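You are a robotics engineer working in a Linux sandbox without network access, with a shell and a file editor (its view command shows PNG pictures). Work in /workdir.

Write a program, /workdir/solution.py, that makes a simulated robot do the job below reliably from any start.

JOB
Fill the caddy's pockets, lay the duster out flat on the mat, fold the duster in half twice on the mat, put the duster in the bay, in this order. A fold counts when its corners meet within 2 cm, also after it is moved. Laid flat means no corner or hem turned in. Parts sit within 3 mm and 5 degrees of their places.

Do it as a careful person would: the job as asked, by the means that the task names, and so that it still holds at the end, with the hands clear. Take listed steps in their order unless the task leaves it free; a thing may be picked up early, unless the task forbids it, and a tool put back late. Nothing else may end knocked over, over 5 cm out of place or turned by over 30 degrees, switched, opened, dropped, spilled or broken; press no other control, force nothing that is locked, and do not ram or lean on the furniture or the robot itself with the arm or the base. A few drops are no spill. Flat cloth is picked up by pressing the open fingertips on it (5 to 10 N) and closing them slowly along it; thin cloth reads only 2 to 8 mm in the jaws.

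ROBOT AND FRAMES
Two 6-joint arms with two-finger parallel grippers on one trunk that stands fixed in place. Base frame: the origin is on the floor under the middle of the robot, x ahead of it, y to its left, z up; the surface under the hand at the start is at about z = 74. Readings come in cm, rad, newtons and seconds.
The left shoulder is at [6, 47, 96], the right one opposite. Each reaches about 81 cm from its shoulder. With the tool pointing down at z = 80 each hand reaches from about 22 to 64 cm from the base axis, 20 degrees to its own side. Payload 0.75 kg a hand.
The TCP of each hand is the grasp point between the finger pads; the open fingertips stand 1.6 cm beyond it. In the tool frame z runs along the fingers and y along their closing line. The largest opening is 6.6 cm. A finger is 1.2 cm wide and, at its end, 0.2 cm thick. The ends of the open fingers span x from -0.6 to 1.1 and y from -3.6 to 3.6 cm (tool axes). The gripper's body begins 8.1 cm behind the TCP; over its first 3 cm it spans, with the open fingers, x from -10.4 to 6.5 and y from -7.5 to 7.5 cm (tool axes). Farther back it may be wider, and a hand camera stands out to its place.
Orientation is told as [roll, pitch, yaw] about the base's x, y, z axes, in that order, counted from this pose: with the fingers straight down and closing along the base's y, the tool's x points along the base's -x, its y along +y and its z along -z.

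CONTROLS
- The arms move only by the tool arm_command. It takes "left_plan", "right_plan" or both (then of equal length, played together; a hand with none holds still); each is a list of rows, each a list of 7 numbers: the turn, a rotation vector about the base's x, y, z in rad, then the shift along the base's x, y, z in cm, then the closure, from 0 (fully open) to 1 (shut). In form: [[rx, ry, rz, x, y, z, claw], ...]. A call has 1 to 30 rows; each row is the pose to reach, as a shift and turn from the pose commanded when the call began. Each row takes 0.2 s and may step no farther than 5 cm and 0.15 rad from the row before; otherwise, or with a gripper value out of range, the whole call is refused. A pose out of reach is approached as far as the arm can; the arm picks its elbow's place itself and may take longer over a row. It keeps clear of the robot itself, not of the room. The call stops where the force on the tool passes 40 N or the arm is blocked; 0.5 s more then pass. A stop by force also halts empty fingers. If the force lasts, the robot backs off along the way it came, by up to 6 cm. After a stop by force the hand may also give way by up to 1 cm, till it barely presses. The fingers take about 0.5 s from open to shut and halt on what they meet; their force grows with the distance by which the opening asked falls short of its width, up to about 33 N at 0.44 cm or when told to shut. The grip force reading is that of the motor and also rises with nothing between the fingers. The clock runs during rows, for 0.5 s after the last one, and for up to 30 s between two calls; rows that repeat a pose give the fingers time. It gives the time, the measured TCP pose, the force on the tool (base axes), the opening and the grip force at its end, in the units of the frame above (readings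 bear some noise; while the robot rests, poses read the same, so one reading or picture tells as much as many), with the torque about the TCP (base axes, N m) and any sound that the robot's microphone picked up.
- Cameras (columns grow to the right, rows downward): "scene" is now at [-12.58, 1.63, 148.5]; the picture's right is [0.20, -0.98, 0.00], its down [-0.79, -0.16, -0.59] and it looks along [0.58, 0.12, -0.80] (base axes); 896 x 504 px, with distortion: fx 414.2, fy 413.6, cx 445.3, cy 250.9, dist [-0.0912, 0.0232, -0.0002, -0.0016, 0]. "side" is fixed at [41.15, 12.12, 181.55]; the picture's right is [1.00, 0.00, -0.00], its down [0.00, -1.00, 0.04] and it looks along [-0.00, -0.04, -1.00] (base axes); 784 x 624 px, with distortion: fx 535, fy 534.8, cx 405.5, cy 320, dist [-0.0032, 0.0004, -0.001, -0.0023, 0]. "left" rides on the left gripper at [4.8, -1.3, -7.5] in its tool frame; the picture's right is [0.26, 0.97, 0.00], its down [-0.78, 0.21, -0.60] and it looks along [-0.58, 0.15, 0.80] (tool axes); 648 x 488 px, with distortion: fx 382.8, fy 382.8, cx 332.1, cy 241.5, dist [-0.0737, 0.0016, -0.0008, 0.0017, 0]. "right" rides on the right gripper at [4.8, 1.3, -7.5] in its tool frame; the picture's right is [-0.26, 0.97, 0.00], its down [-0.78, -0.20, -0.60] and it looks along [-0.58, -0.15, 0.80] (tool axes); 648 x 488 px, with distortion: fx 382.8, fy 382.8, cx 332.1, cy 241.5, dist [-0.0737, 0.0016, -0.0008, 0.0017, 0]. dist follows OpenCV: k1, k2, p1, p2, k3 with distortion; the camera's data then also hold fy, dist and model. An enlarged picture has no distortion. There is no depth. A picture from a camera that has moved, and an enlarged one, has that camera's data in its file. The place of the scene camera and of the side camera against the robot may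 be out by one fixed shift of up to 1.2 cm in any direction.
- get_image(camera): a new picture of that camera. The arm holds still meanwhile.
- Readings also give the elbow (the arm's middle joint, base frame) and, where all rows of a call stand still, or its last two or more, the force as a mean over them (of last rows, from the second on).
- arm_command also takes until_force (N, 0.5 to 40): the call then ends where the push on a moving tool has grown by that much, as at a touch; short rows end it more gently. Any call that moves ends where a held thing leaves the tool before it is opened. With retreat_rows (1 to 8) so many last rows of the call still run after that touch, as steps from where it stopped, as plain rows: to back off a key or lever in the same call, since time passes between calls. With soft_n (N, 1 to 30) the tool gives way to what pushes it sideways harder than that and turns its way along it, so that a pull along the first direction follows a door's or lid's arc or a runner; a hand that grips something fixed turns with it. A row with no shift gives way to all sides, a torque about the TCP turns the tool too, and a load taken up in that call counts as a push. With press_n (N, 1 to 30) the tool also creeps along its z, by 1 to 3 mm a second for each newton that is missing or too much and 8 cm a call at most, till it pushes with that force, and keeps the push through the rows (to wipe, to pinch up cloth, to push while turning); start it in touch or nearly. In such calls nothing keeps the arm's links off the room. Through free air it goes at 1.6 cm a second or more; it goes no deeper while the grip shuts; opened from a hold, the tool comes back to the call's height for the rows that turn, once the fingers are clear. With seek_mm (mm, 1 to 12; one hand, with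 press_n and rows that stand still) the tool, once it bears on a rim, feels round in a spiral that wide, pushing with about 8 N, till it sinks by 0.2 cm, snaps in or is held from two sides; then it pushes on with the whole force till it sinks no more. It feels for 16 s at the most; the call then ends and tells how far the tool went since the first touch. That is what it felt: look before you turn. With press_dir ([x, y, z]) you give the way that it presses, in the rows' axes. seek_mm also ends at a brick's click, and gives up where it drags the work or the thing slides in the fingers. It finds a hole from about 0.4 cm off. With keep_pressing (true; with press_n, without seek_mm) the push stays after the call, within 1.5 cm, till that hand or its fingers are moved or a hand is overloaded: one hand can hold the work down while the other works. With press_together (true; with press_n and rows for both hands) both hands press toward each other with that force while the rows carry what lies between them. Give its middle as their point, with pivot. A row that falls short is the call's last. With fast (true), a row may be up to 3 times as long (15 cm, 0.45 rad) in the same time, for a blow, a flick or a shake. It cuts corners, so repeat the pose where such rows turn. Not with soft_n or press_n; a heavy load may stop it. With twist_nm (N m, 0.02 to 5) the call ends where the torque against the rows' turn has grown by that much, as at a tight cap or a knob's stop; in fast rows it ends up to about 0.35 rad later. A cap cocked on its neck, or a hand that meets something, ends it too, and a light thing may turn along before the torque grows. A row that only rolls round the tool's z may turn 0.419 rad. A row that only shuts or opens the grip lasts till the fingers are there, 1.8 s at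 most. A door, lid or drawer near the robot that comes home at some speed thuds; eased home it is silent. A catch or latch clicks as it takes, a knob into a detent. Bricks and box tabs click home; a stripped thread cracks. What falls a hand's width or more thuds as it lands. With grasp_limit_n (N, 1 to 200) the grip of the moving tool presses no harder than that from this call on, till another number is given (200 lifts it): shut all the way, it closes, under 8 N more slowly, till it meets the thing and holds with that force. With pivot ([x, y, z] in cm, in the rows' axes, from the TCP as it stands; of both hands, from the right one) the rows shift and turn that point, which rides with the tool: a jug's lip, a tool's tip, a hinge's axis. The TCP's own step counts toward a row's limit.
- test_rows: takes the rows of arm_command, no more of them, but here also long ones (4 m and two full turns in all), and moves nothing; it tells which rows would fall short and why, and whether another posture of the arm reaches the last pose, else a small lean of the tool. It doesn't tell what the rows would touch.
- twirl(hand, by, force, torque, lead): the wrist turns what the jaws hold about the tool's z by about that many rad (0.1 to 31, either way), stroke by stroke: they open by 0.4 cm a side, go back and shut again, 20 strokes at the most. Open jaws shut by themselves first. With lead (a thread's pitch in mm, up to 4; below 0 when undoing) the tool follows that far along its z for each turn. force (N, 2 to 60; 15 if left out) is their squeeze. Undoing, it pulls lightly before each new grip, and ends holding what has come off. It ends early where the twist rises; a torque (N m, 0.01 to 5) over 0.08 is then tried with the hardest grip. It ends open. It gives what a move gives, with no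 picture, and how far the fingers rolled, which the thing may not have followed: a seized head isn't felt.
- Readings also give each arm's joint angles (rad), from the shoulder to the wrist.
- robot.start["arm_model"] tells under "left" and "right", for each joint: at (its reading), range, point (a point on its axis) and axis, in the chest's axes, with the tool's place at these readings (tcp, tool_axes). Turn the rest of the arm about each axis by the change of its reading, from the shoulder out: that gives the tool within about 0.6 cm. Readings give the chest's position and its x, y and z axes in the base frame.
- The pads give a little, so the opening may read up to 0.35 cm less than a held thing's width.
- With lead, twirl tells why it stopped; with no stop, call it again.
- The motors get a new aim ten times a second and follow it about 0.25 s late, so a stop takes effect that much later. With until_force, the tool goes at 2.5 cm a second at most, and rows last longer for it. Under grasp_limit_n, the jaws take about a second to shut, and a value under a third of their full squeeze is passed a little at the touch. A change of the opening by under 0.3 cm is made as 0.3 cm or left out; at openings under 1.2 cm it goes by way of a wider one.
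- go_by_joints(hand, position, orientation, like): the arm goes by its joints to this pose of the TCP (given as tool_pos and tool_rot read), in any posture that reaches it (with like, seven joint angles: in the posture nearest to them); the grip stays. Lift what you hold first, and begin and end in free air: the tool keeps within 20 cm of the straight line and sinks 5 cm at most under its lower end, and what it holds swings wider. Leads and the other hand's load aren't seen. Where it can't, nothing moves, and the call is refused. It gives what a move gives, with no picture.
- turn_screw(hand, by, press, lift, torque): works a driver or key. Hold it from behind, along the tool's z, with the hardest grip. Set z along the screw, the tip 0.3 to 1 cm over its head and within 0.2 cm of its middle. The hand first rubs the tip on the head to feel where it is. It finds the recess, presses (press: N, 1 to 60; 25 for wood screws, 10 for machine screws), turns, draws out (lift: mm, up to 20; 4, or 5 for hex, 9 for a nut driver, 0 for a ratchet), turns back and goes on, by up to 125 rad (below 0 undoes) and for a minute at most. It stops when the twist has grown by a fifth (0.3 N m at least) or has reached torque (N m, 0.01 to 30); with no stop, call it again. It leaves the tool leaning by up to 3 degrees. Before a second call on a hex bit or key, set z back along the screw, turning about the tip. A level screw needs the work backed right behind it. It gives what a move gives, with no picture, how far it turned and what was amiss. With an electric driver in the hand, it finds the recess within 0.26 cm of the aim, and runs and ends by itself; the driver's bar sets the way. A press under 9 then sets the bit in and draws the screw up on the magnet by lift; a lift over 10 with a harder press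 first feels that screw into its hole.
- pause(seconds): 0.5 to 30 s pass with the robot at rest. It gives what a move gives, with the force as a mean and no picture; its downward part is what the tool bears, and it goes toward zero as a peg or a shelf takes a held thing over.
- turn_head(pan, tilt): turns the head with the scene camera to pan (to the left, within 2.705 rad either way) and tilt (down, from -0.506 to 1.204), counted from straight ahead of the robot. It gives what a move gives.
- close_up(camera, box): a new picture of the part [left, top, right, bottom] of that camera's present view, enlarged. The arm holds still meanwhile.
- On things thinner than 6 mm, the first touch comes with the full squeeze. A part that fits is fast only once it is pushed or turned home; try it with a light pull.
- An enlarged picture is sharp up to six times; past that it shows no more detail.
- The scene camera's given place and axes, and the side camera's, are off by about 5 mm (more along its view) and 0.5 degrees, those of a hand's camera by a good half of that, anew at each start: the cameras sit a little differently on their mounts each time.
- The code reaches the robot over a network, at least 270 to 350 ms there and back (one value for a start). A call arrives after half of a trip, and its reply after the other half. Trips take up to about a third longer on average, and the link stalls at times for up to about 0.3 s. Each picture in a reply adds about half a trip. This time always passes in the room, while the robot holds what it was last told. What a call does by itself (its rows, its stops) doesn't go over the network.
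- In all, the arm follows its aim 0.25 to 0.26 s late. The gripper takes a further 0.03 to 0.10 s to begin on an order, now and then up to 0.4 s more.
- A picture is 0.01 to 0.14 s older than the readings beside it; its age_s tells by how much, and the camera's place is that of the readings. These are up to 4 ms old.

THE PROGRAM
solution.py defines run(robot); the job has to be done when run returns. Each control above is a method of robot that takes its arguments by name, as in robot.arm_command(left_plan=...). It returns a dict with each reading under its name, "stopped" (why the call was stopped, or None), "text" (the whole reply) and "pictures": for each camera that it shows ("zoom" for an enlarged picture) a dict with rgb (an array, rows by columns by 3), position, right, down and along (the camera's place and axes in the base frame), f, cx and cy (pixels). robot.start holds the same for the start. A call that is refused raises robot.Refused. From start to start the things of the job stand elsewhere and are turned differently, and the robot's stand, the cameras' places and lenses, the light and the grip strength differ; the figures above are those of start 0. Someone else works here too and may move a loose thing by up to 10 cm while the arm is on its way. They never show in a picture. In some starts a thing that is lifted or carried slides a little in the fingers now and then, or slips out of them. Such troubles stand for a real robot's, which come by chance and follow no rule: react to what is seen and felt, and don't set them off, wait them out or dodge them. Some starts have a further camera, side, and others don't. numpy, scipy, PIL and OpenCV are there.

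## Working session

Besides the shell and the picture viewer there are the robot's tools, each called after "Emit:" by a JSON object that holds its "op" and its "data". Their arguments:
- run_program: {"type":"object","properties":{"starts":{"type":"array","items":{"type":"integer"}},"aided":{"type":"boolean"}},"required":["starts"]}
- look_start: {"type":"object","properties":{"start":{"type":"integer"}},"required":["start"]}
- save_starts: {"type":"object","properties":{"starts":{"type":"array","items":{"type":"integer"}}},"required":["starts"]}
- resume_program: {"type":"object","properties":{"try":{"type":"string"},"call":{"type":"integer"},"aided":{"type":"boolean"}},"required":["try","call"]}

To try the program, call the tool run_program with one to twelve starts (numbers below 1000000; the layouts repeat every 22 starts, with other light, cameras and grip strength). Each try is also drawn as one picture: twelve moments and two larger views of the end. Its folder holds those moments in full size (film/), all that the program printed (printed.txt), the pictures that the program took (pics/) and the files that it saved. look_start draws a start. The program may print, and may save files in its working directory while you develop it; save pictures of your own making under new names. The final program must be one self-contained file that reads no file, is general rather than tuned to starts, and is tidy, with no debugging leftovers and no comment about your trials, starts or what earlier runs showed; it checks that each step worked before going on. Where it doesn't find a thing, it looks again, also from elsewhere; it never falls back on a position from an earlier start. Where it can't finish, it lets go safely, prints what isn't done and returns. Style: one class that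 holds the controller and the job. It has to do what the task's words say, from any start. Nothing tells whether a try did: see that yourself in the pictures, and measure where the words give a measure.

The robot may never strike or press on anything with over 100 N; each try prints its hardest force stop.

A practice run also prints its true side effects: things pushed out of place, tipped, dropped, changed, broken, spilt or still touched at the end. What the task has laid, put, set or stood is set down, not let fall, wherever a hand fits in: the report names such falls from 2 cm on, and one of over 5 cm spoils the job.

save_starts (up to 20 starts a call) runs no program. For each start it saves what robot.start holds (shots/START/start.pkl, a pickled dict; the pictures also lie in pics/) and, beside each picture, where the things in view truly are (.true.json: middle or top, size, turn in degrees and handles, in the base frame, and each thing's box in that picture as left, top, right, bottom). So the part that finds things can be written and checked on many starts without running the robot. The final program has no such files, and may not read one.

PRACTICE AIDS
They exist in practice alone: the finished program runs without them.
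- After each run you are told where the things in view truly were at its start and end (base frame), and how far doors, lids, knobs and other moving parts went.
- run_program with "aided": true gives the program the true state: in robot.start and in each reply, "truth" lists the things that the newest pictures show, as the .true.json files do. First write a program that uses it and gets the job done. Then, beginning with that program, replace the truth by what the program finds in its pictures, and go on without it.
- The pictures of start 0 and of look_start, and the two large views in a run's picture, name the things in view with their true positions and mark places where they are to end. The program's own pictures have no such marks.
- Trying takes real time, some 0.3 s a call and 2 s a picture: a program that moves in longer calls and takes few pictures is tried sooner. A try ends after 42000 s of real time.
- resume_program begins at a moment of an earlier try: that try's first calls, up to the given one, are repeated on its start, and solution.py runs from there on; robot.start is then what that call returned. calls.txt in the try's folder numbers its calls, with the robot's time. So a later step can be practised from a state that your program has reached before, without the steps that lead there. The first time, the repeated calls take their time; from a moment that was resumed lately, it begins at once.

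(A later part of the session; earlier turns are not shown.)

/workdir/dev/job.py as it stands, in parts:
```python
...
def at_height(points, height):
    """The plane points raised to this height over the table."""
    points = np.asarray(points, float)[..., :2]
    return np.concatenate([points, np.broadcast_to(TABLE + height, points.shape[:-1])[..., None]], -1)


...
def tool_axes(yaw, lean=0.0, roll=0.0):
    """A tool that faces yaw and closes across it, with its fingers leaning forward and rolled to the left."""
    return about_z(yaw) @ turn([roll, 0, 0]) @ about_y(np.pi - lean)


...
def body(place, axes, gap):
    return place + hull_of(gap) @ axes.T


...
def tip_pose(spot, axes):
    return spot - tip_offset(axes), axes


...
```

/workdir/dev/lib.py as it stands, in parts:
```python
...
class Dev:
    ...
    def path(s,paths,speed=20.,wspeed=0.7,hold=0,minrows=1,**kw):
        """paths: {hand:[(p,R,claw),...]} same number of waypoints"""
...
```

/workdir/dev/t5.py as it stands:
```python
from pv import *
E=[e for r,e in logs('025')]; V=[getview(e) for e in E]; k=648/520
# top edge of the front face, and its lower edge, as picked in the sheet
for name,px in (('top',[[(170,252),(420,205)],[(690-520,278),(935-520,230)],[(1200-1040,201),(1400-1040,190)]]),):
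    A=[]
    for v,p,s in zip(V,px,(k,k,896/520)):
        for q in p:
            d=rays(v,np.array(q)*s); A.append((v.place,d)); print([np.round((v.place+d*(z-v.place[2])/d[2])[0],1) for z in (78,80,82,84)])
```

```bash
cd /workdir; sed -n 278,290p src/f_duster.py; cat src/d_ctrl.py
```

```text
            hold.width += 2.0
            self.carry(self.apart(hold, [(centre, height)]), rest=1)
        hold.width = self.hand_span() + 0.8

    def spread(self, duster, hold, way, on_mat):
        """Hang the duster between both hands and lay it down, moving this way along x."""
        if not self.pinch(hold.poses, 4.5 if hold.facing else 4.3, duster.centre):
            self.put_back(*SIDE)
            return
        way = np.array([way, 0])
        self.hang_between(hold, self.work_centre(False) - 8 * way, 30.0)
        self.pull_taut(hold, self.work_centre(False) - 8 * way, 30.0)
        end = self.work_centre(on_mat) + (CLOTH / 2 - (6.0 if hold.facing else 1.8)) * way


# ---------------------------------------------------------------- the job

class CaddyJob:
    """The controller of the two arms and the cameras, and the job that they do."""

    def __init__(self, robot):
        self.robot = robot
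        self.state = robot.start
        chest = np.array(self.state["chest position"], float)
        self.arms = {hand: arm_shape(self.state["arm_model"][hand], chest, SIDE[hand]) for hand in SIDE}
        self.aim = {hand: self.reading(hand) for hand in SIDE}
        self.gap = {hand: self.state[hand + "_opening"] for hand in SIDE}
        self.frame = {name: view_of(picture) for name, picture in self.state["pictures"].items()}
        self.scene_fix = (np.eye(3), np.zeros(3))
        self.shots = {hand: [] for hand in SIDE}
        self.mat = None
        self.caddy = None
        self.found = {}
        self.doubted = set()
        self.handled = Counter()
        self.laid = None
        self.dice = np.random.default_rng(0)

    # ------------------------------------------------------------ moving

    def call(self, control, **arguments):
        reply = getattr(self.robot, control)(**arguments)
        if "left_tool_pos" in reply:
            self.state = reply
        return reply

    def note(self, text):
        print(text)

    def reading(self, hand):
        return (np.array(self.state[hand + "_tool_pos"], float),
                Rotation.from_euler("xyz", self.state[hand + "_tool_rot"]).as_matrix() @ DOWNWARD)

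    def pose(self, hand):
        """Where the tool really is."""
        return true_pose(self.arms[hand], *self.reading(hand))

    def goal(self, hand):
        """Where the tool is told to be; it trails this by friction and load."""
        return true_pose(self.arms[hand], *self.aim[hand])

    def opening(self, hand):
        return self.state[hand + "_opening"]

    def travel(self, paths, speed=18.0, rows=1, rest=0, **options):
        """Lead hands through waypoints (place, axes, gap); None keeps a value. True unless stopped."""
        route = [{hand: (*self.goal(hand), self.gap[hand]) for hand in paths}]
        for points in zip(*paths.values()):
            ends = {hand: [old if new is None else new for old, new in zip(route[-1][hand], (*point, None, None, None))]
                    for hand, point in zip(paths, points)}
            route += rows_between(self.arms, route[-1], ends, speed * ROW_TIME, 0.13, rows)
        plan, last = [], {hand: (*self.aim[hand], self.gap[hand]) for hand in paths}
        for row in route[1:]:
            ends = {hand: (*motor_pose(self.arms[hand], place, axes), gap) for hand, (place, axes, gap) in row.items()}
            plan += rows_between(self.arms, last, ends, 4.9, 0.146, 1)
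            last = ends
        plan += plan[-1:] * rest
        return all(self.play(plan[first:first + 30], options) for first in range(0, len(plan), 30))

    def play(self, rows, options):
        plans = {hand + "_plan": [] for hand in rows[0]}
        for row in rows:
            for hand, (place, axes, gap) in row.items():
                change = np.r_[turn_of(axes @ self.aim[hand][1].T), place - self.aim[hand][0]]
                plans[hand + "_plan"].append([*change.tolist(), float(np.clip(1 - gap / FULL_GAP, 0, 1))])
        reply = self.call("arm_command", **plans, **options)
        stopped = reply["stopped"] or "out of reach" in reply["text"]
        if stopped:
            self.call("pause", seconds=0.5)
        for hand, (place, axes, gap) in rows[-1].items():
            self.aim[hand] = self.reading(hand) if stopped else (place, axes)
            self.gap[hand] = gap
        return not stopped

    def move(self, hand, place=None, axes=None, gap=None, **options):
        return self.travel({hand: [(place, axes, gap)]}, **options)

    def shift(self, hand, offset, **options):
        return self.move(hand, self.goal(hand)[0] + offset, **options)

    def making_up(self, hand, pose):
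        """The command for a pose, with what the tool now lacks of its command added."""
        now, goal = self.pose(hand), self.goal(hand)
        return goal[0] + pose[0] - now[0], pose[1] @ now[1].T @ goal[1]

    def steer(self, hand, pose, **options):
        return self.move(hand, *self.making_up(hand, pose), rest=1, **options)

    def park(self, *hands):
        """Take hands up and out of the scene camera's view of the table."""
        paths = {}
        for hand in hands:
            place, axes = self.goal(hand)
            home = self.arms[hand].shoulder + [24.0, 6.0 * SIDE[hand], 6.0]
            above = np.r_[place[:2], max(place[2], TABLE + 15)]
            paths[hand] = [(above, axes), (), (home, tool_axes(0.0), FULL_GAP)]
        self.travel(paths, speed=22, rest=1)
        for hand in hands:
            if norm(self.reading(hand)[0] - self.aim[hand][0]) > 1.2:
                self.call("pause", seconds=0.5)
                self.aim[hand] = self.reading(hand)

    # ------------------------------------------------------------ looking

    def grab(self, camera, box=None):
        if box is None:
            self.frame[camera] = view_of(self.call("get_image", camera=camera)["pictures"][camera])
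            return self.frame[camera]
        return view_of(self.call("close_up", camera=camera, box=box)["pictures"]["zoom"])

    def levelled(self, view):
        rotation, shift = self.scene_fix
        return posed(view, view.place + shift, rotation @ view.axes)

    def scene(self, points=None):
        """A picture of the scene camera: all of its view, or enlarged round these points."""
        if points is None:
            return self.levelled(self.grab("scene"))
        whole = self.levelled(self.frame["scene"])
        pixels = project(whole, points).reshape(-1, 2)
        size = np.array(whole.rgb.shape[1::-1])
        low = np.clip(pixels.min(0), 0, size - 40)
        high = np.clip(pixels.max(0), low + 39, size)
        return self.levelled(self.grab("scene", [int(value) for value in np.r_[low, high]]))

    def shoot(self, hand):
        return Bag(view=self.grab(hand), reading=self.reading(hand))

    def glance(self, hand):
        return hand_view(self.arms[hand], self.shoot(hand))

    # ------------------------------------------------------------ calibrating

    def find_table(self):
        """Face the mat and level the scene camera on it."""
        for pan, tilt in ((-0.1, 0.9), (0.4, 0.8), (-0.6, 0.8), (0.0, 0.6)):
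            self.call("turn_head", pan=pan, tilt=tilt)
            self.call("pause", seconds=0.5)
            self.mat = find_mat(self.scene())
            if self.mat is None:
                continue
            view = self.scene(at_height(square(self.mat.centre, 22), 0.0))
            found = align_to_mat(view, self.mat, at_height(self.mat.centre, 0.0), True)
            if found:
                self.scene_fix = (found[0].axes @ view.axes.T, found[0].place - view.place)
                return True
        return False

    def mat_viewpoints(self, hand, count):
        """Poses, as unlike one another as can be, from which the hand's camera sees the mat."""
        arm, rng, poses = self.arms[hand], np.random.default_rng(0), []
        for _ in range(4000):
            place = at_height(self.mat.centre + rng.uniform([-22, -40], [12, 40]), rng.uniform(17, 27))
            axes = tool_axes(heading(place - arm.shoulder) + rng.uniform(-1.3, 1.3), rng.uniform(-0.3, 0.7))
            sight = axes @ [-0.45, 0, 0.89]
            spot = place[:2] - sight[:2] * (place[2] - TABLE + 3) / sight[2]
            if (np.abs(spot - self.mat.centre).max() < 14 and place[0] > 27 and place[1] * SIDE[hand] > -14
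                    and reaches(arm, place, axes, 1.5)):
                poses.append((place, axes))
        angles = np.array([inverse(arm, *pose) for pose in poses]) * [2, 1, 1, 1, 1, 0.6]
        chosen = [int(norm(angles - np.median(angles, 0)).argmin())]
        while len(chosen) < count:
            chosen.append(int(norm(angles[:, None] - angles[chosen]).min(1).argmax()))
        order = chosen[:1]
        while len(order) < count:
            order.append(min(set(chosen) - set(order), key=lambda k: norm(angles[k] - angles[order[-1]])))
        return [poses[k] for k in order]

    def refit_arm(self, hand):
        """Find the joint offsets, base shift and camera mount that explain all pictures of the mat."""
        arm, shots = self.arms[hand], self.shots[hand]
        doubt = np.repeat([0.04, 0.04, 0.9, 0.3, 0.006], 3)

        def residuals(errors):
            parts = [errors / doubt]
            for shot in shots:
                view = hand_view(arm, shot, errors)
                parts += [turn_of(view.axes @ shot.true.axes.T) / 0.0015, (view.place - shot.true.place) / 0.06]
            return np.concatenate(parts)

        fit = least_squares(residuals, arm.errors, loss="soft_l1", f_scale=2.0, x_scale=doubt)
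        arm.errors = fit.x
        return float(np.median(np.abs(fit.fun[15:])))

    def calibrate(self, hand):
        arm = self.arms[hand]
        for place, axes in self.mat_viewpoints(hand, 8):
            self.move(hand, place, axes, FULL_GAP, speed=22, rest=3)
            shot = self.shoot(hand)
            found = align_to_mat(hand_view(arm, shot), self.mat, self.pose(hand)[0], len(self.shots[hand]) < 3)
            if found:
                shot.true = found[0]
                self.shots[hand].append(shot)
                spread = self.refit_arm(hand)
        return len(self.shots[hand]) >= 5 and spread < 1.5
```

```bash
cd /workdir; cat src/a_geom.py
```

```text
"""Fill the service caddy, then lay the duster flat, fold it twice and stow it in the bay.

Lengths are in cm and angles in rad. All places are told in a table frame: the base frame as the
scene camera sees it once that camera has been levelled on the cutting mat. Each arm is calibrated
into the same frame from its hand camera's pictures of the mat.
"""
from collections import Counter
from functools import lru_cache, partial
from itertools import chain, permutations, product
from operator import attrgetter, itemgetter
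from types import SimpleNamespace as Bag

import cv2
import numpy as np
from scipy import ndimage
from scipy.optimize import least_squares
from scipy.spatial.distance import cdist
from scipy.spatial.transform import Rotation

LEFT, RIGHT = "left", "right"
SIDE = {LEFT: 1.0, RIGHT: -1.0}
UP = np.array([0.0, 0.0, 1.0])
TABLE = 74.0
DOWNWARD = np.diag([-1.0, 1.0, -1.0])
FULL_GAP = 6.59
TIP = np.array([0.3, 0.0, 1.65])
HAND_CAMERA = np.array([4.8, 0.0, -7.5])
ROW_TIME = 0.2
MAT_HALF, MAT_CELL = 18.5, 37.0 / 8.5


# ---------------------------------------------------------------- geometry

def turn(vector):
    return cv2.Rodrigues(np.asarray(vector, float))[0]


def turn_of(matrix):
    return Rotation.from_matrix(matrix).as_rotvec()


def about_y(angle):
    c, s = np.cos(angle), np.sin(angle)
    return np.array([[c, 0, s], [0, 1, 0], [-s, 0, c]])


def about_z(angle):
    c, s = np.cos(angle), np.sin(angle)
    return np.array([[c, -s, 0], [s, c, 0], [0, 0, 1]])


def wrap(angle, period=2 * np.pi):
    return (angle + period / 2) % period - period / 2


def norm(vectors):
    return np.linalg.norm(vectors, axis=-1)


def unit(vectors):
    vectors = np.asarray(vectors, float)
    return vectors / np.maximum(norm(vectors), 1e-9)[..., None]


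def heading(vector):
    return float(np.arctan2(vector[1], vector[0]))


def toward(angle):
    return np.array([np.cos(angle), np.sin(angle)])


def across(vectors):
    """The plane vectors turned a quarter to the left."""
    vectors = np.asarray(vectors, float)
    return np.stack([-vectors[..., 1], vectors[..., 0]], -1)


def at_height(points, height):
    """The plane points raised to this height over the table."""
    points = np.asarray(points, float)[..., :2]
    return np.concatenate([points, np.broadcast_to(TABLE + height, points.shape[:-1])[..., None]], -1)


def square(centre, half, yaw=0.0):
    """Corners of a rectangle, counter-clockwise from the one at +x, +y."""
    return np.asarray(centre)[:2] + (np.array([[1, 1], [-1, 1], [-1, -1], [1, -1]]) * half) @ about_z(yaw)[:2, :2].T


def level(vector):
    return np.r_[vector[:2], 0.0]


def tool_axes(yaw, lean=0.0, roll=0.0):
    """A tool that faces yaw and closes across it, with its fingers leaning forward and rolled to the left."""
    return about_z(yaw) @ turn([roll, 0, 0]) @ about_y(np.pi - lean)


# ---------------------------------------------------------------- kinematics

def arm_shape(model, chest, side):
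    """Link lengths of an arm, with room for the errors that the calibration finds."""
    point, tcp = np.array(model["point"]), np.array(model["tcp"])
    upper = point[3] - point[1]
    slope = np.arctan2(upper[:2] @ toward(-side * model["at"][0]), upper[2])
    return Bag(side=side, shoulder=point[1] + chest, upper=norm(upper), crank=slope - model["at"][1],
               fore=norm(point[5] - point[3]), hand=norm(tcp - point[5]),
               limits=np.delete(np.array(model["range"]), 2, 0), errors=np.zeros(15))


def forward(arm, q):
    swing, elbow = about_z(-arm.side * q[0]), q[1] + q[2]
    axes = swing @ about_y(elbow) @ about_z(-arm.side * q[3]) @ about_y(q[4]) @ about_z(-arm.side * q[5])
    wrist = (arm.upper * about_y(q[1] + arm.crank) + arm.fore * about_y(elbow))[:, 2]
    return arm.shoulder + swing @ wrist + arm.hand * axes[:, 2], axes


def inverse(arm, place, axes, spare=1e-3):
    """Joint angles with the elbow up and the wrist bent down; a stretched arm if out of reach."""
    wrist = place - arm.hand * axes[:, 2] - arm.shoulder
    span = min(norm(wrist), arm.upper + arm.fore - spare)
    slope = np.arctan2(norm(wrist[:2]), wrist[2])
    up = np.arccos(np.clip((arm.upper ** 2 + span ** 2 - arm.fore ** 2) / (2 * arm.upper * span), -1, 1))
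    down = np.arccos(np.clip((arm.fore ** 2 + span ** 2 - arm.upper ** 2) / (2 * arm.fore * span), -1, 1))
    rest = (about_z(heading(wrist)) @ about_y(slope + down)).T @ axes
    return np.array([-arm.side * heading(wrist), slope - up - arm.crank, up + down + arm.crank,
                     -arm.side * np.arctan2(rest[1, 2], rest[0, 2]), np.arccos(np.clip(rest[2, 2], -1, 1)),
                     -arm.side * np.arctan2(rest[2, 1], -rest[2, 0])])


def true_pose(arm, place, axes, errors=None):
    """Where the tool really is when the motors read this pose."""
    errors = arm.errors if errors is None else errors
    place, axes = forward(arm, inverse(arm, place, axes) + errors[:6])
    return place + errors[6:9], axes


def motor_pose(arm, place, axes):
    """What the motors must read for the tool to be really at this pose, or as near as the arm reaches."""
    q = inverse(arm, place - arm.errors[6:9], axes, 0.9) - arm.errors[:6]
    return forward(arm, np.clip(q, arm.limits[:, 0] + 0.03, arm.limits[:, 1] - 0.03))


def reaches(arm, place, axes, spare=1.2, twist=1.9):
    """Whether the arm takes this pose clear of its limits and of a straight wrist."""
    place = place - arm.errors[6:9]
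    if norm(place - arm.hand * axes[:, 2] - arm.shoulder) > arm.upper + arm.fore - spare:
        return False
    q = inverse(arm, place, axes) - arm.errors[:6]
    inside = np.all(q > arm.limits[:, 0] + 0.12) and np.all(q < arm.limits[:, 1] - [0.12, 0.06, 0.12, 0.12, 0.12, 0.12])
    return bool(inside and q[4] > 0.25 and abs(q[3]) < twist)


def rows_between(arms, starts, ends, stride, twist, least):
    """Even steps from one (place, axes, gap) of each hand to another, none longer than given.

    The tools go straight, and turn the way that their joints can follow.
    """
    angles = {hand: [inverse(arms[hand], *pose[:2]) for pose in (starts[hand], ends[hand])] for hand in starts}

    def between(hand, part):
        (place, _, gap), (q, end_q) = starts[hand], angles[hand]
        return (place + part * (ends[hand][0] - place), forward(arms[hand], q + part * (end_q - q))[1],
                gap + part * (ends[hand][2] - gap))

    count = least
    for hand in starts:
        axes = [between(hand, part)[1] for part in np.linspace(0, 1, 7)]
        swing = 6 * max(norm(turn_of(after @ before.T)) for before, after in zip(axes, axes[1:]))
        count = max(count, norm(ends[hand][0] - starts[hand][0]) / stride, swing / twist)
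    count = int(np.ceil(count - 1e-6))
    return [{hand: between(hand, part) for hand in starts} for part in np.arange(1, count + 1) / count]


def run_up(arm, place, axes):
    """Waypoints down to a pose that leave each joint running one fixed way, so that its friction repeats."""
    q = inverse(arm, place, axes)
    rise = inverse(arm, place + 1.5 * UP, axes) - q
    return [forward(arm, q + np.where(rise > -1e-3, 1, -1) * np.maximum(np.abs(rise), 0.022)), (), (place, axes)]


@lru_cache(None)
def hull_of(gap):
    """Points on the gripper's outside in the tool frame; the first eight are the finger ends."""
    points = []
    for z in (1.65, 0.8, *np.arange(0.0, -7.1, -1.0)):
        half, thick = min(0.6 + 0.27 * (1.7 - z), 2.4), min(0.25 + 0.52 * (1.7 - z), 4.0)
        points += [[0.3 + x, side * (gap / 2 + y), z] for x in np.linspace(-half, half, 2 if z > 0 else 4)
                   for side in (-1, 1) for y in np.linspace(0, thick, 2 if z > -2 else 3)]
    blocks = [((-2, -0.5, 1, 2.5), np.linspace(-7.5, 7.5, 11), (-8, -11)),
              ((3.7, 5.1, 6.5), np.linspace(-2.7, 2.7, 5), (-5.6, -7.1, -8.6)),
              (np.linspace(-12, -3.5, 7), np.linspace(-3, 3, 5), (-8, -11.5, -15)),
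              ((-4, 0, 4), (-4, 0, 4), (-15, -20, -23))]
    return np.array(points + [[x, y, z] for xs, ys, zs in blocks for x in xs for y in ys for z in zs], float)


def body(place, axes, gap):
    return place + hull_of(gap) @ axes.T


def tip_offset(axes):
    """From the TCP to the point midway between the fingertips' lowest edges."""
    return axes @ (TIP + [0.6 * np.clip(-axes[2, 0] / 0.2, -1, 1), 0, 0])


def tip_pose(spot, axes):
    return spot - tip_offset(axes), axes


# ---------------------------------------------------------------- cameras

def view_of(picture):
    u, _, vt = np.linalg.svd(np.stack([picture["right"], picture["down"], picture["along"]], 1))
    return Bag(rgb=picture["rgb"], axes=u @ vt, place=np.array(picture["position"], float),
               focal=np.array([picture["f"], picture.get("fy", picture["f"])], float),
               centre=np.array([picture["cx"], picture["cy"]], float),
               dist=np.array(picture.get("dist", np.zeros(5)), float), maps={})


def posed(view, place, axes):
    return Bag(**{**vars(view), "place": place, "axes": axes})


def nudged(view, change, pivot):
    """The view turned by change[:3] about the pivot, then shifted by change[3:]."""
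    rotation = turn(change[:3])
    return posed(view, pivot + rotation @ (view.place - pivot) + change[3:], rotation @ view.axes)


def project(view, points):
    local = (np.asarray(points, float) - view.place) @ view.axes
    x, y = np.moveaxis(local[..., :2] / np.maximum(local[..., 2:], 1e-3), -1, 0)
    k1, k2, p1, p2, k3 = view.dist
    r2 = np.minimum(x * x + y * y, 2.5)
    gain = 1 + r2 * (k1 + r2 * (k2 + r2 * k3))
    bent = [x * gain + 2 * p1 * x * y + p2 * (r2 + 2 * x * x), y * gain + p1 * (r2 + 2 * y * y) + 2 * p2 * x * y]
    return np.stack(bent, -1) * view.focal + view.centre


def rays(view, pixels):
    plain = (np.asarray(pixels, float) - view.centre) / view.focal
    if view.dist.any() and plain.size:
        plain = cv2.undistortPoints(plain.reshape(-1, 1, 2), np.eye(3), view.dist).reshape(plain.shape)
    return np.concatenate([plain, np.ones(plain.shape[:-1] + (1,))], -1) @ view.axes.T


def on_level(view, pixels, height=0.0):
    """Where the pixels' rays meet the level plane at this height over the table."""
    ray = rays(view, pixels)
    return view.place + ray * ((TABLE + height - view.place[2]) / np.minimum(ray[..., 2], -0.02))[..., None]


def in_picture(view, pixels, margin=3):
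    size = np.array(view.rgb.shape[1::-1])
    return np.all((pixels > margin) & (pixels < size - 1 - margin), -1)


def sample(image, pixels, outside=np.nan):
    flat = np.asarray(pixels, np.float32).reshape(-1, 2)
    grid = np.concatenate([flat, np.zeros((1000 - len(flat) % 1000, 2), np.float32)]).reshape(-1, 1000, 2)
    values = cv2.remap(image.astype(np.float32, copy=False), grid, None, cv2.INTER_LINEAR,
                       borderMode=cv2.BORDER_CONSTANT, borderValue=(outside,) * 4)
    return values.reshape((-1,) + image.shape[2:])[:len(flat)].reshape(np.shape(pixels)[:-1] + image.shape[2:])


def colours(view):
    """Smoothed, white-balanced colour, hue (degrees), saturation and value of a view, and its plainest masks."""
    if not view.maps:
        smooth = cv2.GaussianBlur(view.rgb.astype(np.float32), (0, 0), 0.8)
        sparse = smooth[::6, ::6].reshape(-1, 3)
        greys = sparse[(np.ptp(sparse, axis=1) < 0.2 * sparse.max(1)) & (sparse.max(1) > 70)]
        if len(greys) > 200:
            smooth /= np.median(greys / greys.mean(1, keepdims=True), 0)
        hue, sat, val = cv2.split(cv2.cvtColor(smooth, cv2.COLOR_RGB2HSV))
        view.maps.update(smooth=smooth, hue=hue, sat=sat, val=val,
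                         green=(hue > 115) & (hue < 180) & (sat > 0.3) & (val > 35),
                         pale=(sat < 0.2) & (val > 95))
    return Bag(**view.maps)


def peak_offsets(score, steps, least, weight=1.0):
    """For each row of scores, the place of its best peak between the steps, and whether it has one."""
    score = np.nan_to_num(score)
    peaks = (score == ndimage.maximum_filter1d(score, 3, 1)) & (score > least)
    rating = (score * weight * peaks)[:, 1:-1]
    best = rating.argmax(1) + 1
    before, top, after = (score[np.arange(len(best)), best + k] for k in (-1, 0, 1))
    shift = 0.5 * (before - after) / np.minimum(before - 2 * top + after, -1e-6)
    return steps[best] + np.clip(shift, -1, 1) * (steps[1] - steps[0]), rating.max(1) > 0


def profiles(view, image, points, tangents, steps):
    """Cuts through the image across model edges: their pixels, normals (to the left) and values."""
    pixels = project(view, points)
    along = unit(project(view, points + 0.05 * tangents) - pixels)
    normals = -across(along)
    cuts = pixels[:, None] + steps[None, :, None] * normals[:, None]
    return pixels, normals, np.mean([sample(image, cuts + k * along[:, None]) for k in (-1.5, 0, 1.5)], 0)


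def misfit(view, match):
    return np.sum((project(view, match.points) - match.pixels) * match.normals, -1)


# ---------------------------------------------------------------- the mat

def mat_lines(mat):
    """Points on the mat's grid lines and on its rim, their tangents, and which lie on the grid."""
    run = np.arange(-17.0, 17.1, 0.85)
    free = run[np.abs(wrap(run, MAT_CELL)) > 0.4]
    lines = [(k * MAT_CELL, free, side) for k in range(-4, 5) for side in (0, 1)]
    lines += [(MAT_HALF, run, side) for side in range(4)]
    points, tangents, grid = [], [], []
    for offset, stops, side in lines:
        out = toward(mat.yaw + side * np.pi / 2)
        points.append(at_height(mat.centre + offset * out - stops[:, None] * across(out), 0.0))
        tangents.append(np.tile(np.r_[-across(out), 0], (len(stops), 1)))
        grid.append(np.full(len(stops), offset < MAT_HALF))
    return np.vstack(points), np.vstack(tangents), np.concatenate(grid)


def match_mat(view, mat, reach):
    points, tangents, grid = mat_lines(mat)
    seen = in_picture(view, project(view, points)) & ((points - view.place) @ view.axes[:, 2] > 3)
    maps, steps = colours(view), np.arange(-reach - 3, reach + 3.1, 0.5)
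    pixels, normals, cut = profiles(view, np.dstack([maps.smooth[..., 0], maps.green]),
                                    points[seen], tangents[seen], steps)
    red, green = cut[..., 0], cut[..., 1]
    inner, middle, outer = red[:, :-12], red[:, 6:-6], red[:, 12:]
    line = (middle - (inner + outer) / 2) * (middle > np.maximum(inner, outer)) * (green[:, 12:] > 0.9)
    rim = (red[:, 8:-4] - red[:, 4:-8]) / 4 * (green[:, 12:] < 0.1)
    offsets, good = peak_offsets(np.where(grid[seen, None], line, rim) * (green[:, :-12] > 0.9), steps[6:-6], 3.5)
    return Bag(points=points[seen][good], normals=normals[good],
               pixels=(pixels + offsets[:, None] * normals)[good])


def mat_votes(view, stride):
    """Sparse pixels that show mat (+1) or bare table (-1)."""
    maps = colours(view)
    green = cv2.morphologyEx(maps.green.astype(np.uint8), cv2.MORPH_OPEN, np.ones((5, 5), np.uint8))
    votes = (green * 1.0 - maps.pale)[::stride, ::stride]
    rows, columns = np.nonzero(votes)
    return np.stack([columns, rows], -1) * float(stride), votes[rows, columns]


def mat_overlap(spots, votes, centre, yaw, softness):
    local = (spots[:, :2] - centre) @ about_z(yaw)[:2, :2]
    wrong = np.minimum((MAT_HALF - np.abs(local).max(1)) * votes, 0)
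    return np.sqrt(np.log1p((wrong / softness) ** 2))


def find_mat(view):
    """The mat's centre and yaw as this view shows them, or None."""
    pixels, votes = mat_votes(view, 3)
    spots = on_level(view, pixels)
    near = norm(spots[:, :2]) < 110
    if np.sum(votes[near] > 0) < 150:
        return None
    guess = np.r_[np.median(spots[near & (votes > 0), :2], 0), 0.0]
    near &= norm(spots[:, :2] - guess[:2]) < 36
    fits = []
    for guess[2] in (-0.5, 0.0, 0.5):
        fit = least_squares(lambda a: mat_overlap(spots[near], votes[near], a[:2], a[2], 2.0), guess)
        fits.append(least_squares(lambda a: mat_overlap(spots[near], votes[near], a[:2], a[2], 0.4), fit.x))
    best = min(fits, key=lambda fit: fit.cost).x
    return Bag(centre=best[:2], yaw=wrap(best[2], np.pi / 2))


def align_to_mat(view, mat, pivot, rough):
    """The view moved till it agrees with the mat, with the edge matches that bear it out, or None."""
    if rough:
        pixels, votes = mat_votes(view, 8)
        change = np.zeros(6)
        for softness in (1.0, 0.3):
            change = least_squares(lambda a: np.r_[
                mat_overlap(on_level(nudged(view, a, pivot), pixels), votes, mat.centre, mat.yaw, softness),
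                a[:3] / 0.03, a[3:] / 0.2], change, max_nfev=25).x
        view = nudged(view, change, pivot)
    for reach in (13, 6, 3):
        match = match_mat(view, mat, reach)
        if len(match.points) < 80:
            return None
        fit = least_squares(lambda a: np.r_[misfit(nudged(view, a, pivot), match), 3 * a[:3], 0.1 * a[3:]],
                            np.zeros(6), loss="cauchy", f_scale=reach / 6)
        view = nudged(view, fit.x, pivot)
    good = np.abs(misfit(view, match)) < 0.7
    if good.mean() < 0.7 or good.sum() < 80:
        return None
    return view, Bag(**{key: value[good] for key, value in vars(match).items()})


def hand_view(arm, shot, errors=None):
    """A hand camera's picture with the place that the camera really had."""
    errors = arm.errors if errors is None else errors
    place, axes = true_pose(arm, *shot.reading, errors)
    mount = shot.reading[1].T @ (shot.view.place - shot.reading[0]) + errors[9:12]
    return posed(shot.view, place + axes @ mount, axes @ turn(errors[12:]) @ shot.reading[1].T @ shot.view.axes)
```

```bash
cd /workdir; cat src/b_cloth.py; cat dev/pa.py; cat /tmp/t5.py; cat dev/all.py
```

```text
# ---------------------------------------------------------------- the duster

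CLOTH = 29.3
TIME_LIMIT = 3000.0
WIDE_GAP = 6.5
OUTLINE_STEP = 0.25
WAYS_TO_REACH = sorted(product(np.arange(0, 0.8, 0.075), np.arange(0, 1.1, 0.06), (0, 0.1, 0.25)),
                       key=lambda way: np.dot(way, [0.45, 1, 3]))
CORNER_WEIGHTS = [4.0, 0.8, -0.9, -3.0, -2.0, 1.9, -3.2]


def yellowness(view):
    red, green, blue = np.moveaxis(colours(view).smooth, -1, 0)
    return (np.minimum(red, green) - blue - 1.5 * np.maximum(0.68 * red - green, 0)) / (red + green + blue + 25)


def find_duster(view, region, height=0.2):
    """The largest yellow patch within these corners, as an even, counter-clockwise outline at this height."""
    score = yellowness(view)
    inside = np.zeros(score.shape, np.uint8)
    rim = np.linspace(region, np.roll(region, -1, 0), 12, axis=1).reshape(-1, 2)
    cv2.fillPoly(inside, [project(view, at_height(rim, 1.0)).astype(np.int32)], 1)
    labels, count = ndimage.label((score > 0.095) & (inside > 0))
    if not count:
        return None
    patch = labels == np.bincount(labels[labels > 0]).argmax()
    mask = ndimage.binary_dilation(patch, iterations=4) & (score > 0.45 * np.median(score[patch]))
    pixels = max(cv2.findContours(mask.astype(np.uint8), cv2.RETR_EXTERNAL, cv2.CHAIN_APPROX_NONE)[0], key=len)[:, 0]
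    spots = ndimage.gaussian_filter1d(on_level(view, pixels, height)[:, :2], 1.5, axis=0, mode="wrap")
    area = cv2.contourArea(spots.astype(np.float32), True)
    if abs(area) < 60:
        return None
    spots = np.vstack([spots, spots[:1]])[::int(np.sign(area))]
    run = np.r_[0, np.cumsum(norm(np.diff(spots, axis=0)))]
    outline = np.stack([np.interp(np.arange(0, run[-1], OUTLINE_STEP), run, row) for row in spots.T], -1)
    moments = cv2.moments(outline.astype(np.float32))
    return Bag(outline=outline, area=abs(area), view=view, whole=bool(in_picture(view, pixels).all()),
               shape=fit_shape(outline), centre=np.array([moments["m10"], moments["m01"]]) / moments["m00"])


def depth_in(outline, points):
    """How far plane points lie inside an outline; below zero outside."""
    flat = np.reshape(points, (-1, 2))
    distances = cdist(flat, outline)
    nearest = distances.argmin(1)
    inward = across(np.roll(outline, -2, 0) - np.roll(outline, 2, 0))[nearest]
    return (distances.min(1) * np.sign(np.sum((flat - outline[nearest]) * inward, -1))).reshape(np.shape(points)[:-1])


def bends(outline, reach):
    """How far the outline turns left at each point, between chords of this length."""
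    steps = int(round(reach / OUTLINE_STEP))
    before, after = outline - np.roll(outline, steps, 0), np.roll(outline, -steps, 0) - outline
    return np.arctan2(np.sum(across(before) * after, -1), np.sum(before * after, -1))


def bulge(outline, first, last):
    """How far the outline strays from its chord between two of its points."""
    run = np.roll(outline, -first, 0)[:(last - first) % len(outline) + 1]
    return float(np.abs((run - run[0]) @ across(unit(run[-1] - run[0]))).max())


def cloth_near(duster, spot, radius, step):
    """Pixels of the cloth round a spot, clear of its outline."""
    offsets = np.mgrid[-radius:radius:step, -radius:radius:step].reshape(2, -1).T
    points = spot + offsets[norm(offsets) < radius]
    depth = depth_in(duster.outline, points)
    return project(duster.view, at_height(points[depth >= min(0.35, depth.max())], 0.2))


def lightness(view):
    smooth = colours(view).smooth
    return cv2.GaussianBlur(np.log(smooth[..., 0] + smooth[..., 1] + 10), (0, 0), 0.6)


def outline_tips(duster, laid):
    """The points of the outline, each with the odds that it is one of the duster's own corners.

    A corner is crisp and evenly lit, and lies far from where the duster was last held. The end of
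    a fold is blunt, has a grey sheen, or has an inner edge running into it.
    """
    outline, light = duster.outline, lightness(duster.view)
    slope, yellow = np.hypot(*np.gradient(light)), yellowness(duster.view)
    whole = cloth_near(duster, duster.centre, 20, 0.7)
    plain_slope, plain_yellow = (np.median(sample(image, whole, 0)) for image in (slope, yellow))
    trailing = np.zeros(len(outline)) if laid is None else cdist(outline, np.linspace(*laid, 30)).min(1)
    fine, middle = bends(outline, 0.5), bends(outline, 2.0)
    sharp = bends(outline, 0.75) + middle
    tips = []
    for index in np.nonzero((sharp == ndimage.maximum_filter1d(sharp, 19, mode="wrap")) & (middle > 0.5))[0]:
        close, wide = (cloth_near(duster, outline[index], radius, 0.2) for radius in (2.0, 4.0))
        rough = np.ptp(np.percentile(sample(light, wide, 0), [3, 97]))
        signs = [min(fine[index], 1.3), min(middle[index], 1.6),
                 np.log(np.percentile(sample(slope, close, 0), 97) / plain_slope + 0.01),
                 1 - np.percentile(sample(yellow, close, 0), 5) / plain_yellow, rough,
                 trailing[index] / max(trailing.max(), 1), 1]
        tips.append(Bag(index=int(index), spot=outline[index], rough=rough, signs=signs,
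                        odds=float(1 / (1 + np.exp(-np.dot(CORNER_WEIGHTS, signs))))))
    return tips


def pair_merit(duster, a, b):
    """What a pass from two tips is worth: most when they are the ends of one hem."""
    length = norm(a.spot - b.spot)
    strays = min(bulge(duster.outline, a.index, b.index), bulge(duster.outline, b.index, a.index))
    hem = np.exp(-(strays / 2.0) ** 2) * min(length / 27, 1) ** 2 * (length < CLOTH + 2)
    both, neither = a.odds * b.odds, (1 - a.odds) * (1 - b.odds)
    return (both * (0.85 + 0.15 * hem if length < CLOTH + 2 else 0.55)
            + (1 - both - neither) * (0.3 + 0.4 * hem) + neither * 0.15)


def fit_rectangle(outline):
    """The rectangle that follows most of an outline."""
    centre, size, angle = cv2.minAreaRect(outline.astype(np.float32))
    yaw = wrap(np.radians(angle), np.pi / 2)
    size = size if abs(wrap(np.radians(angle), np.pi)) <= np.pi / 4 else size[::-1]
    a = least_squares(lambda a: (np.abs((outline - a[:2]) @ about_z(a[4])[:2, :2]) - a[2:4]).max(1),
                      np.r_[centre, np.array(size) / 2, yaw], loss="soft_l1", f_scale=0.15).x
    return Bag(centre=a[:2], size=2 * a[2:4], yaw=a[4])


def fit_side(outline, start, end):
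    """The line, as a point and a direction, that the outline follows midway between these two points."""
    along = (outline - start) @ unit(end - start) / norm(end - start)
    aside = (outline - start) @ across(unit(end - start))
    near = (np.abs(along - 0.5) < 0.34) & (np.abs(aside) < 4)
    if near.sum() >= 8:
        line = least_squares(lambda a: a[0] + a[1] * along[near] - aside[near], [0, 0], loss="soft_l1", f_scale=0.15).x
        start, end = np.array([start, end]) + np.cumsum(line)[:, None] * across(unit(end - start))
    return start, unit(end - start)


def fit_shape(outline):
    """The four straight sides of an outline. Corners run far left, near left, near right, far right."""
    shape = fit_rectangle(outline)
    box = square(shape.centre, shape.size / 2, shape.yaw)
    lines = [fit_side(outline, *ends) for ends in zip(box, np.roll(box, -1, 0))]
    shape.corners = np.array([a + u * np.linalg.lstsq(np.stack([u, -v], 1), b - a, rcond=None)[0][0]
                              for (a, u), (b, v) in zip(lines[-1:] + lines[:-1], lines)])
    sides = np.roll(shape.corners, -1, 0) - shape.corners
    shape.sides, shape.blunt = norm(sides), cdist(shape.corners, outline).min(1)
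    shape.skew = float(np.abs(np.sum(unit(sides) * unit(np.roll(sides, 1, 0)), 1)).max())
    shape.stray = float(np.abs(np.min([(outline - a) @ across(u) for a, u in lines], 0)).max())
    return shape


def has_shape(shape, depth, width, within):
    """Whether a shape is a whole rectangle of about this size along x and along y."""
    errors = np.r_[shape.sides - [depth, width, depth, width], shape.blunt, shape.stray, 7 * shape.skew]
    return bool(np.abs(errors).max() < within)


def is_flat(shape):
    return has_shape(shape, CLOTH, CLOTH, 1.15)


def is_strip(shape):
    return has_shape(shape, CLOTH / 2, CLOTH, 1.8)


def is_packet(shape):
    return has_shape(shape, CLOTH / 2 + 0.5, CLOTH / 2, 2.6)


def bisector(shape, corner):
    """The way from a corner into the shape."""
    return unit(unit(np.roll(shape.corners, -corner, 0)[[1, -1]] - shape.corners[corner]).sum(0))


def standing_corner(duster, shape):
    """Which corner of an otherwise open duster stands up, as its shaded face shows, or None."""
    if np.abs(shape.sides - CLOTH).max() > 1.6 or np.sort(shape.blunt)[1] > 1.15:
        return None
    light = lightness(duster.view)
    plain = np.median(sample(light, cloth_near(duster, duster.centre, 20, 0.7), 0))
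    for corner in np.argsort(-shape.blunt):
        near = cloth_near(duster, shape.corners[corner] + (shape.blunt[corner] + 0.8) * bisector(shape, corner), 2.6, 0.15)
        if 1.15 <= shape.blunt[corner] < 3.2 and np.percentile(sample(light, near, 0), 2) < plain - 0.08:
            return int(corner)
    return None
from cl3 import *
TN=dict(zip([p.name for p in PARTS],['small screw pot','spare push switch','spare lock relay','fuse case','pocket torch','pocket line tester','lens cleaner bottle']))
class P3(D3):
    def tr(s,p):
        t=s.truth.get(TN[p.name]); return t and f"true {s.to_table(t['centre'])[:2]} foot {t['foot_top_z'][0]-74:.1f} yaw {t['yaw']} tilt {t['tilt']}"
    def survey(s):
        s.tag='survey'; ok=super().survey(); s.log[-1]['found']=dict(s.found); s.log[-1]['caddy']=s.caddy; s.dump(); s.save(f's{s.n}.pkl')
        s.note('SURVEY',''.join('S' if s.is_seated(p) else '-' if p.name not in s.found else 'u' if s.found[p.name][1][2,2]>.9 else 'F' for p in PARTS),s.caddy and s.caddy[0][:2])
        for p in PARTS:
            t=s.truth.get(TN[p.name])
            if t and (p.name not in s.found or t['tilt']>3 or norm(placed(s.found[p.name],p.height/2*UP)-s.to_table(t['centre']))>.3): s.note('   !!',p.name,s.found.get(p.name,[0])[0],s.tr(p))
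        return ok
    def move_part(s,pl):
        s.note('MOVE',pl.part.name,pl.hand,'seat' if pl.rim else 'aside',f'cost {pl.cost:.1f} lean {np.degrees(np.arcsin(-pl.grip[1][2,0])):.0f} w {pl.width}',s.found[pl.part.name][0][:2],pl.target[0][:2]); s.tag='pick '+pl.part.name; super().move_part(pl)
    def pick(s,pl):
        h=super().pick(pl); s.note('  picked',h,pl.held and pl.held[0]-undone(pl.grip)[0],s.opening(pl.hand),s.tr(pl.part)); s.tag='put '+pl.part.name; return h
    def check_hold(s,pl,v):
        held=pl.held; h=super().check_hold(pl,v); s.log[-1].update(held=held,held2=pl.held,caddy=s.caddy,hand=pl.hand); s.dump(); return h
    def put(s,pl,*a):
        ok=super().put(pl,*a); s.note('  put',ok,s.opening(pl.hand)); return ok
    def recognise(s,v,h):
        old=set(s.found); super().recognise(v,h)
        if s.log[-1]['cam']!='scene': s.note('  handlook',set(s.found)-old)
import sys,importlib; sys.path.insert(0,'/workdir/dev')
from fake import *
m=importlib.import_module(sys.argv[1])
E=loadlog('053_start9'); n=[e['n'] for e in E][1]
j,r,E=fake(getattr(m,sys.argv[2]),9,'053_start9',[n]); m.main(j)
print(''.join(l.split(']',1)[1][:190].rstrip()+'\n' for l in open('log.txt') if not any(w in l for w in('ERR','saved','quad','LOOK','width','pair'))))
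"sheet of all pictures: all.py RUN cols [first last]"
import sys; sys.path.insert(0,'/workdir/dev')
from dbg import *
cols=int(sys.argv[2]); w=1800//cols; h=w*2//3; ims=[]; lo,hi=map(int,sys.argv[3:5]) if len(sys.argv)>3 else (0,9999)
for e in loadlog(sys.argv[1]):
    if not lo<=e['n']<=hi: continue
    v=getview(e); im=v.rgb[:,:,::-1].copy(); f=min(w/im.shape[1],h/im.shape[0]); im=cv2.resize(im,None,fx=f,fy=f,interpolation=cv2.INTER_AREA)[:h,:w]
    if 'duster' in e['truth']:
        C=totable(e,e['truth']['duster']['own_corners']); _,far,near=e.get('err') or (0,[0,3],[1,2])
        for k,c in zip([far[0],near[0],near[1],far[1]],[(0,0,255),(255,0,255),(255,0,0),(255,255,255)]): cv2.circle(im,tuple(int(a*f) for a in np.clip(project(v,C[k]),-999,9999)),3,c,1)
    t=np.zeros((h,w,3),np.uint8); t[:im.shape[0],:im.shape[1]]=im
    for c,th in(((0,0,0),3),((255,255,255),1)): cv2.putText(t,f"n{e['n']} {e['tag']}",(3,14),0,.5,c,th)
    ims.append(t)
ims+=[np.zeros((h,w,3),np.uint8)]*(-len(ims)%cols)
cv2.imwrite('/workdir/v/s.png',np.vstack([np.hstack(ims[i:i+cols]) for i in range(0,len(ims),cols)]))
```

```bash
cd /workdir; cat > /tmp/t6.py <<'E'
import sys; sys.path.insert(0,'/workdir/dev')
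from job import *
for w in (8,9,10.3,11):
  print(w,[ (l,round(float(cdist(body(*tip_pose(at_height([45,w/2],.3),tool_axes(-np.pi/2,l)),6.5),body(*tip_pose(at_height([45,-w/2],.3),tool_axes(np.pi/2,l)),6.5)).min()),1)) for l in (.5,.55,.6,.65,.7,.75)])
E
python3 /tmp/t6.py; grep -v LOOK runs/068_start9/log.txt | cut -c1-220 | head -40; cat dev/cl3.py | head -60
```

```text
8 [(0.5, 0.4), (0.55, 0.2), (0.6, 0.1), (0.65, 0.9), (0.7, 0.7), (0.75, 2.3)]
9 [(0.5, 0.6), (0.55, 0.5), (0.6, 0.8), (0.65, 0.1), (0.7, 1.7), (0.75, 3.3)]
10.3 [(0.5, 0.3), (0.55, 0.8), (0.6, 0.1), (0.65, 1.4), (0.7, 3.0), (0.75, 4.6)]
11 [(0.5, 0.1), (0.55, 0.8), (0.6, 0.6), (0.65, 2.1), (0.7, 3.7), (0.75, 5.3)]
[4|p1|t514|r10]   at l e=[-0.1   0.04  0.06] lean=-1 F=1.8 r e=[-0.05 -0.02  0.01] lean=-1 F=1.8
[6|p2|t517|r25] ERR arch max 22.4 top 3.8 | inL [-0.7 -0.4 -0.1] | inR [ -1.08 -22.4   -0.1 ] | outR [ -0.88 -22.2    0.1 ]
[6|p2|t517|r25]   spans [22.21 22.  ] [array([0.32, 3.57]), array([ 0.33, -3.36])]
[8|p3|t520|r33] ERR arch free max 22.9 top 3.9 | inL [-0.8 -0.4 -0.1] | inR [ -0.78 -22.9   -0.1 ] | outR [ -0.48 -22.7    0.  ]
[8|p3|t520|r33]   spans [22.7 22.5]
[12|p3|t528|r49]   at l e=[ 0.09 -0.02  0.15] lean=41 F=2.6 r e=[-0.07 -0.04  0.01] lean=0 F=2.0
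[13|p4|t528|r51] ERR open max 24.0 top 3.7 | inL [-0.7 -0.3 -0.1] | inR [ -0.48 -24.    -0.1 ] | outR [ -0.28 -23.8    0.  ]
[15|p4|t535|r89]   up l [32.26 -3.01 76.58] o=0.46 g=31.6 r [41.86 -4.21 75.78] o=0.44 g=31.6
[16|p5|t535|r92] ERR held max 22.2 top 5.3 | inL [-0.7 -0.2 -0.1] | inR [ -2.78 -21.99  -0.1 ] | outR [ -2.48 -21.89   0.  ]
[16|p5|t535|r92]   spans [22.03 21.89]
[19|p5|t540|r120]   led l [32.15  4.8  88.17] [ 0.65  0.31 -0.7 ] o=0.44 r [41.92  5.13 89.25] [-0.02  0.36 -0.93] o=0.44
[21|p6|t541|r128] ERR hang max 4.4 top 18.7 | inL [-0.51 -1.8  -0.5 ] | inR [-0.71 -2.7   2.8 ] | outR [-0.41 -2.7   3.5 ]
[21|p6|t541|r128]    hang length 13.3
[25|p6|t548|r163]   led l [ 32.22 -11.92  75.63] [ 0.66 -0.1  -0.75] o=0.44 r [ 42.   -11.04  75.47] [ 0.  0. -1.] o=0.44
[26|p7|t548|r166] ERR down max 8.9 top 4.9 | inL [-0.  -0.6 -0.1] | inR [-0.73 -7.2  -0.1 ] | outR [-1.13 -8.8  -0.1 ]
[28|p7|t552|r190]   led l [31.97  4.78 87.86] [ 0.65  0.31 -0.7 ] o=0.42 r [41.77  5.48 87.02] [-0.02  0.36 -0.93] o=0.44
[32|p7|t559|r224]   led l [ 32.35 -11.9   75.45] [ 0.66 -0.1  -0.75] o=0.42 r [ 42.05 -11.23  75.53] [-0. -0. -1.] o=0.44
[33|p8|t559|r228] ERR down max 8.9 top 4.8 | inL [-0.01 -3.8  -0.5 ] | inR [-0.62 -6.7  -0.5 ] | outR [-1.73 -8.69 -0.5 ]
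[38|p9|t574|r286] ERR free max 7.7 top 4.8 | inL [-0.61 -3.1  -1.4 ] | inR [-1.92 -5.29 -1.3 ] | outR [-3.02 -6.89 -1.4 ]
from dbg import *
import job
class D3(Dbg):
    def play(s,rows,o):
        ok=super().play(rows,o)
        if 'short' in s.state['text']: s.note('   SHORT',' | '.join(l for l in s.state['text'].split('\n') if 'short' in l)[:300])
        return ok
    def take_up(s,hs):
        super().take_up(hs); s.note('  up',*[f"{h[0]} {s.tip(h)} o={s.opening(h)} g={s.state[h+'_grasp_force']}" for h in hs])
    def come_down(s,poses,*a):
        super().come_down(poses,*a)
        for h,(p,R) in poses.items(): s.plan.setdefault(h,p+tip_offset(R)); s.plan.setdefault(h+'y',R[:,1])
        s.dump()
        s.note('  at',*[f"{h[0]} e={s.pose(h)[0]-p} lean={np.degrees(np.arcsin(-R[2,0])):.0f} F={s.state[h+'_wrist_force'][2]}" for h,(p,R) in poses.items()])
    def smooth_out(s,hs,*a):
        s.note('  down',*[f"{h[0]} {s.tip(h)} o={s.opening(h)}" for h in hs]); super().smooth_out(hs,*a)
    def pull_taut(s,hold,*a):
        super().pull_taut(hold,*a); s.note('  width %.1f'%hold.width)
    def best_pair(s,*a):
        b=super().best_pair(*a); s.note('pair',b and (round(b.merit,2),b.way)); return b
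    def see_duster(s):
        d=super().see_duster(); s.plan={}
        if d is None: s.note('LOOK none'); return d
        s.log[-1]['plan']=s.plan; s.log[-1]['laid']=s.laid; s.log[-1]['tag']='duster'; s.dump()
        r=d.shape; t=s.truth.get('duster'); x=''
        if t:
            C=np.array(t['own_corners']); D=norm(C[:,None]-C[None]); x=f'true {t["lies_open"]} top {t["top_z"]-74:.1f} {[round(float(D[i,k]),1) for i,k in((0,1),(1,2),(2,3),(3,0),(0,2),(1,3))]}'
        s.note(f'LOOK {d.area/CLOTH**2:.2f} at',r.centre-s.mat.centre,r.sides,'%.0f'%np.degrees(r.yaw),r.blunt,'%.2f %.2f'%(r.stray,r.skew),x); s.save(f's{s.n}.pkl'); return d
    def dump(s): pickle.dump(s.log,open('log.pkl','wb'))
    def save(s,name):
        for v in s.frame.values(): v.maps.clear()
        pickle.dump({k:v for k,v in vars(s).items() if k not in('robot','out','log','shots')},open(name,'wb'))
```

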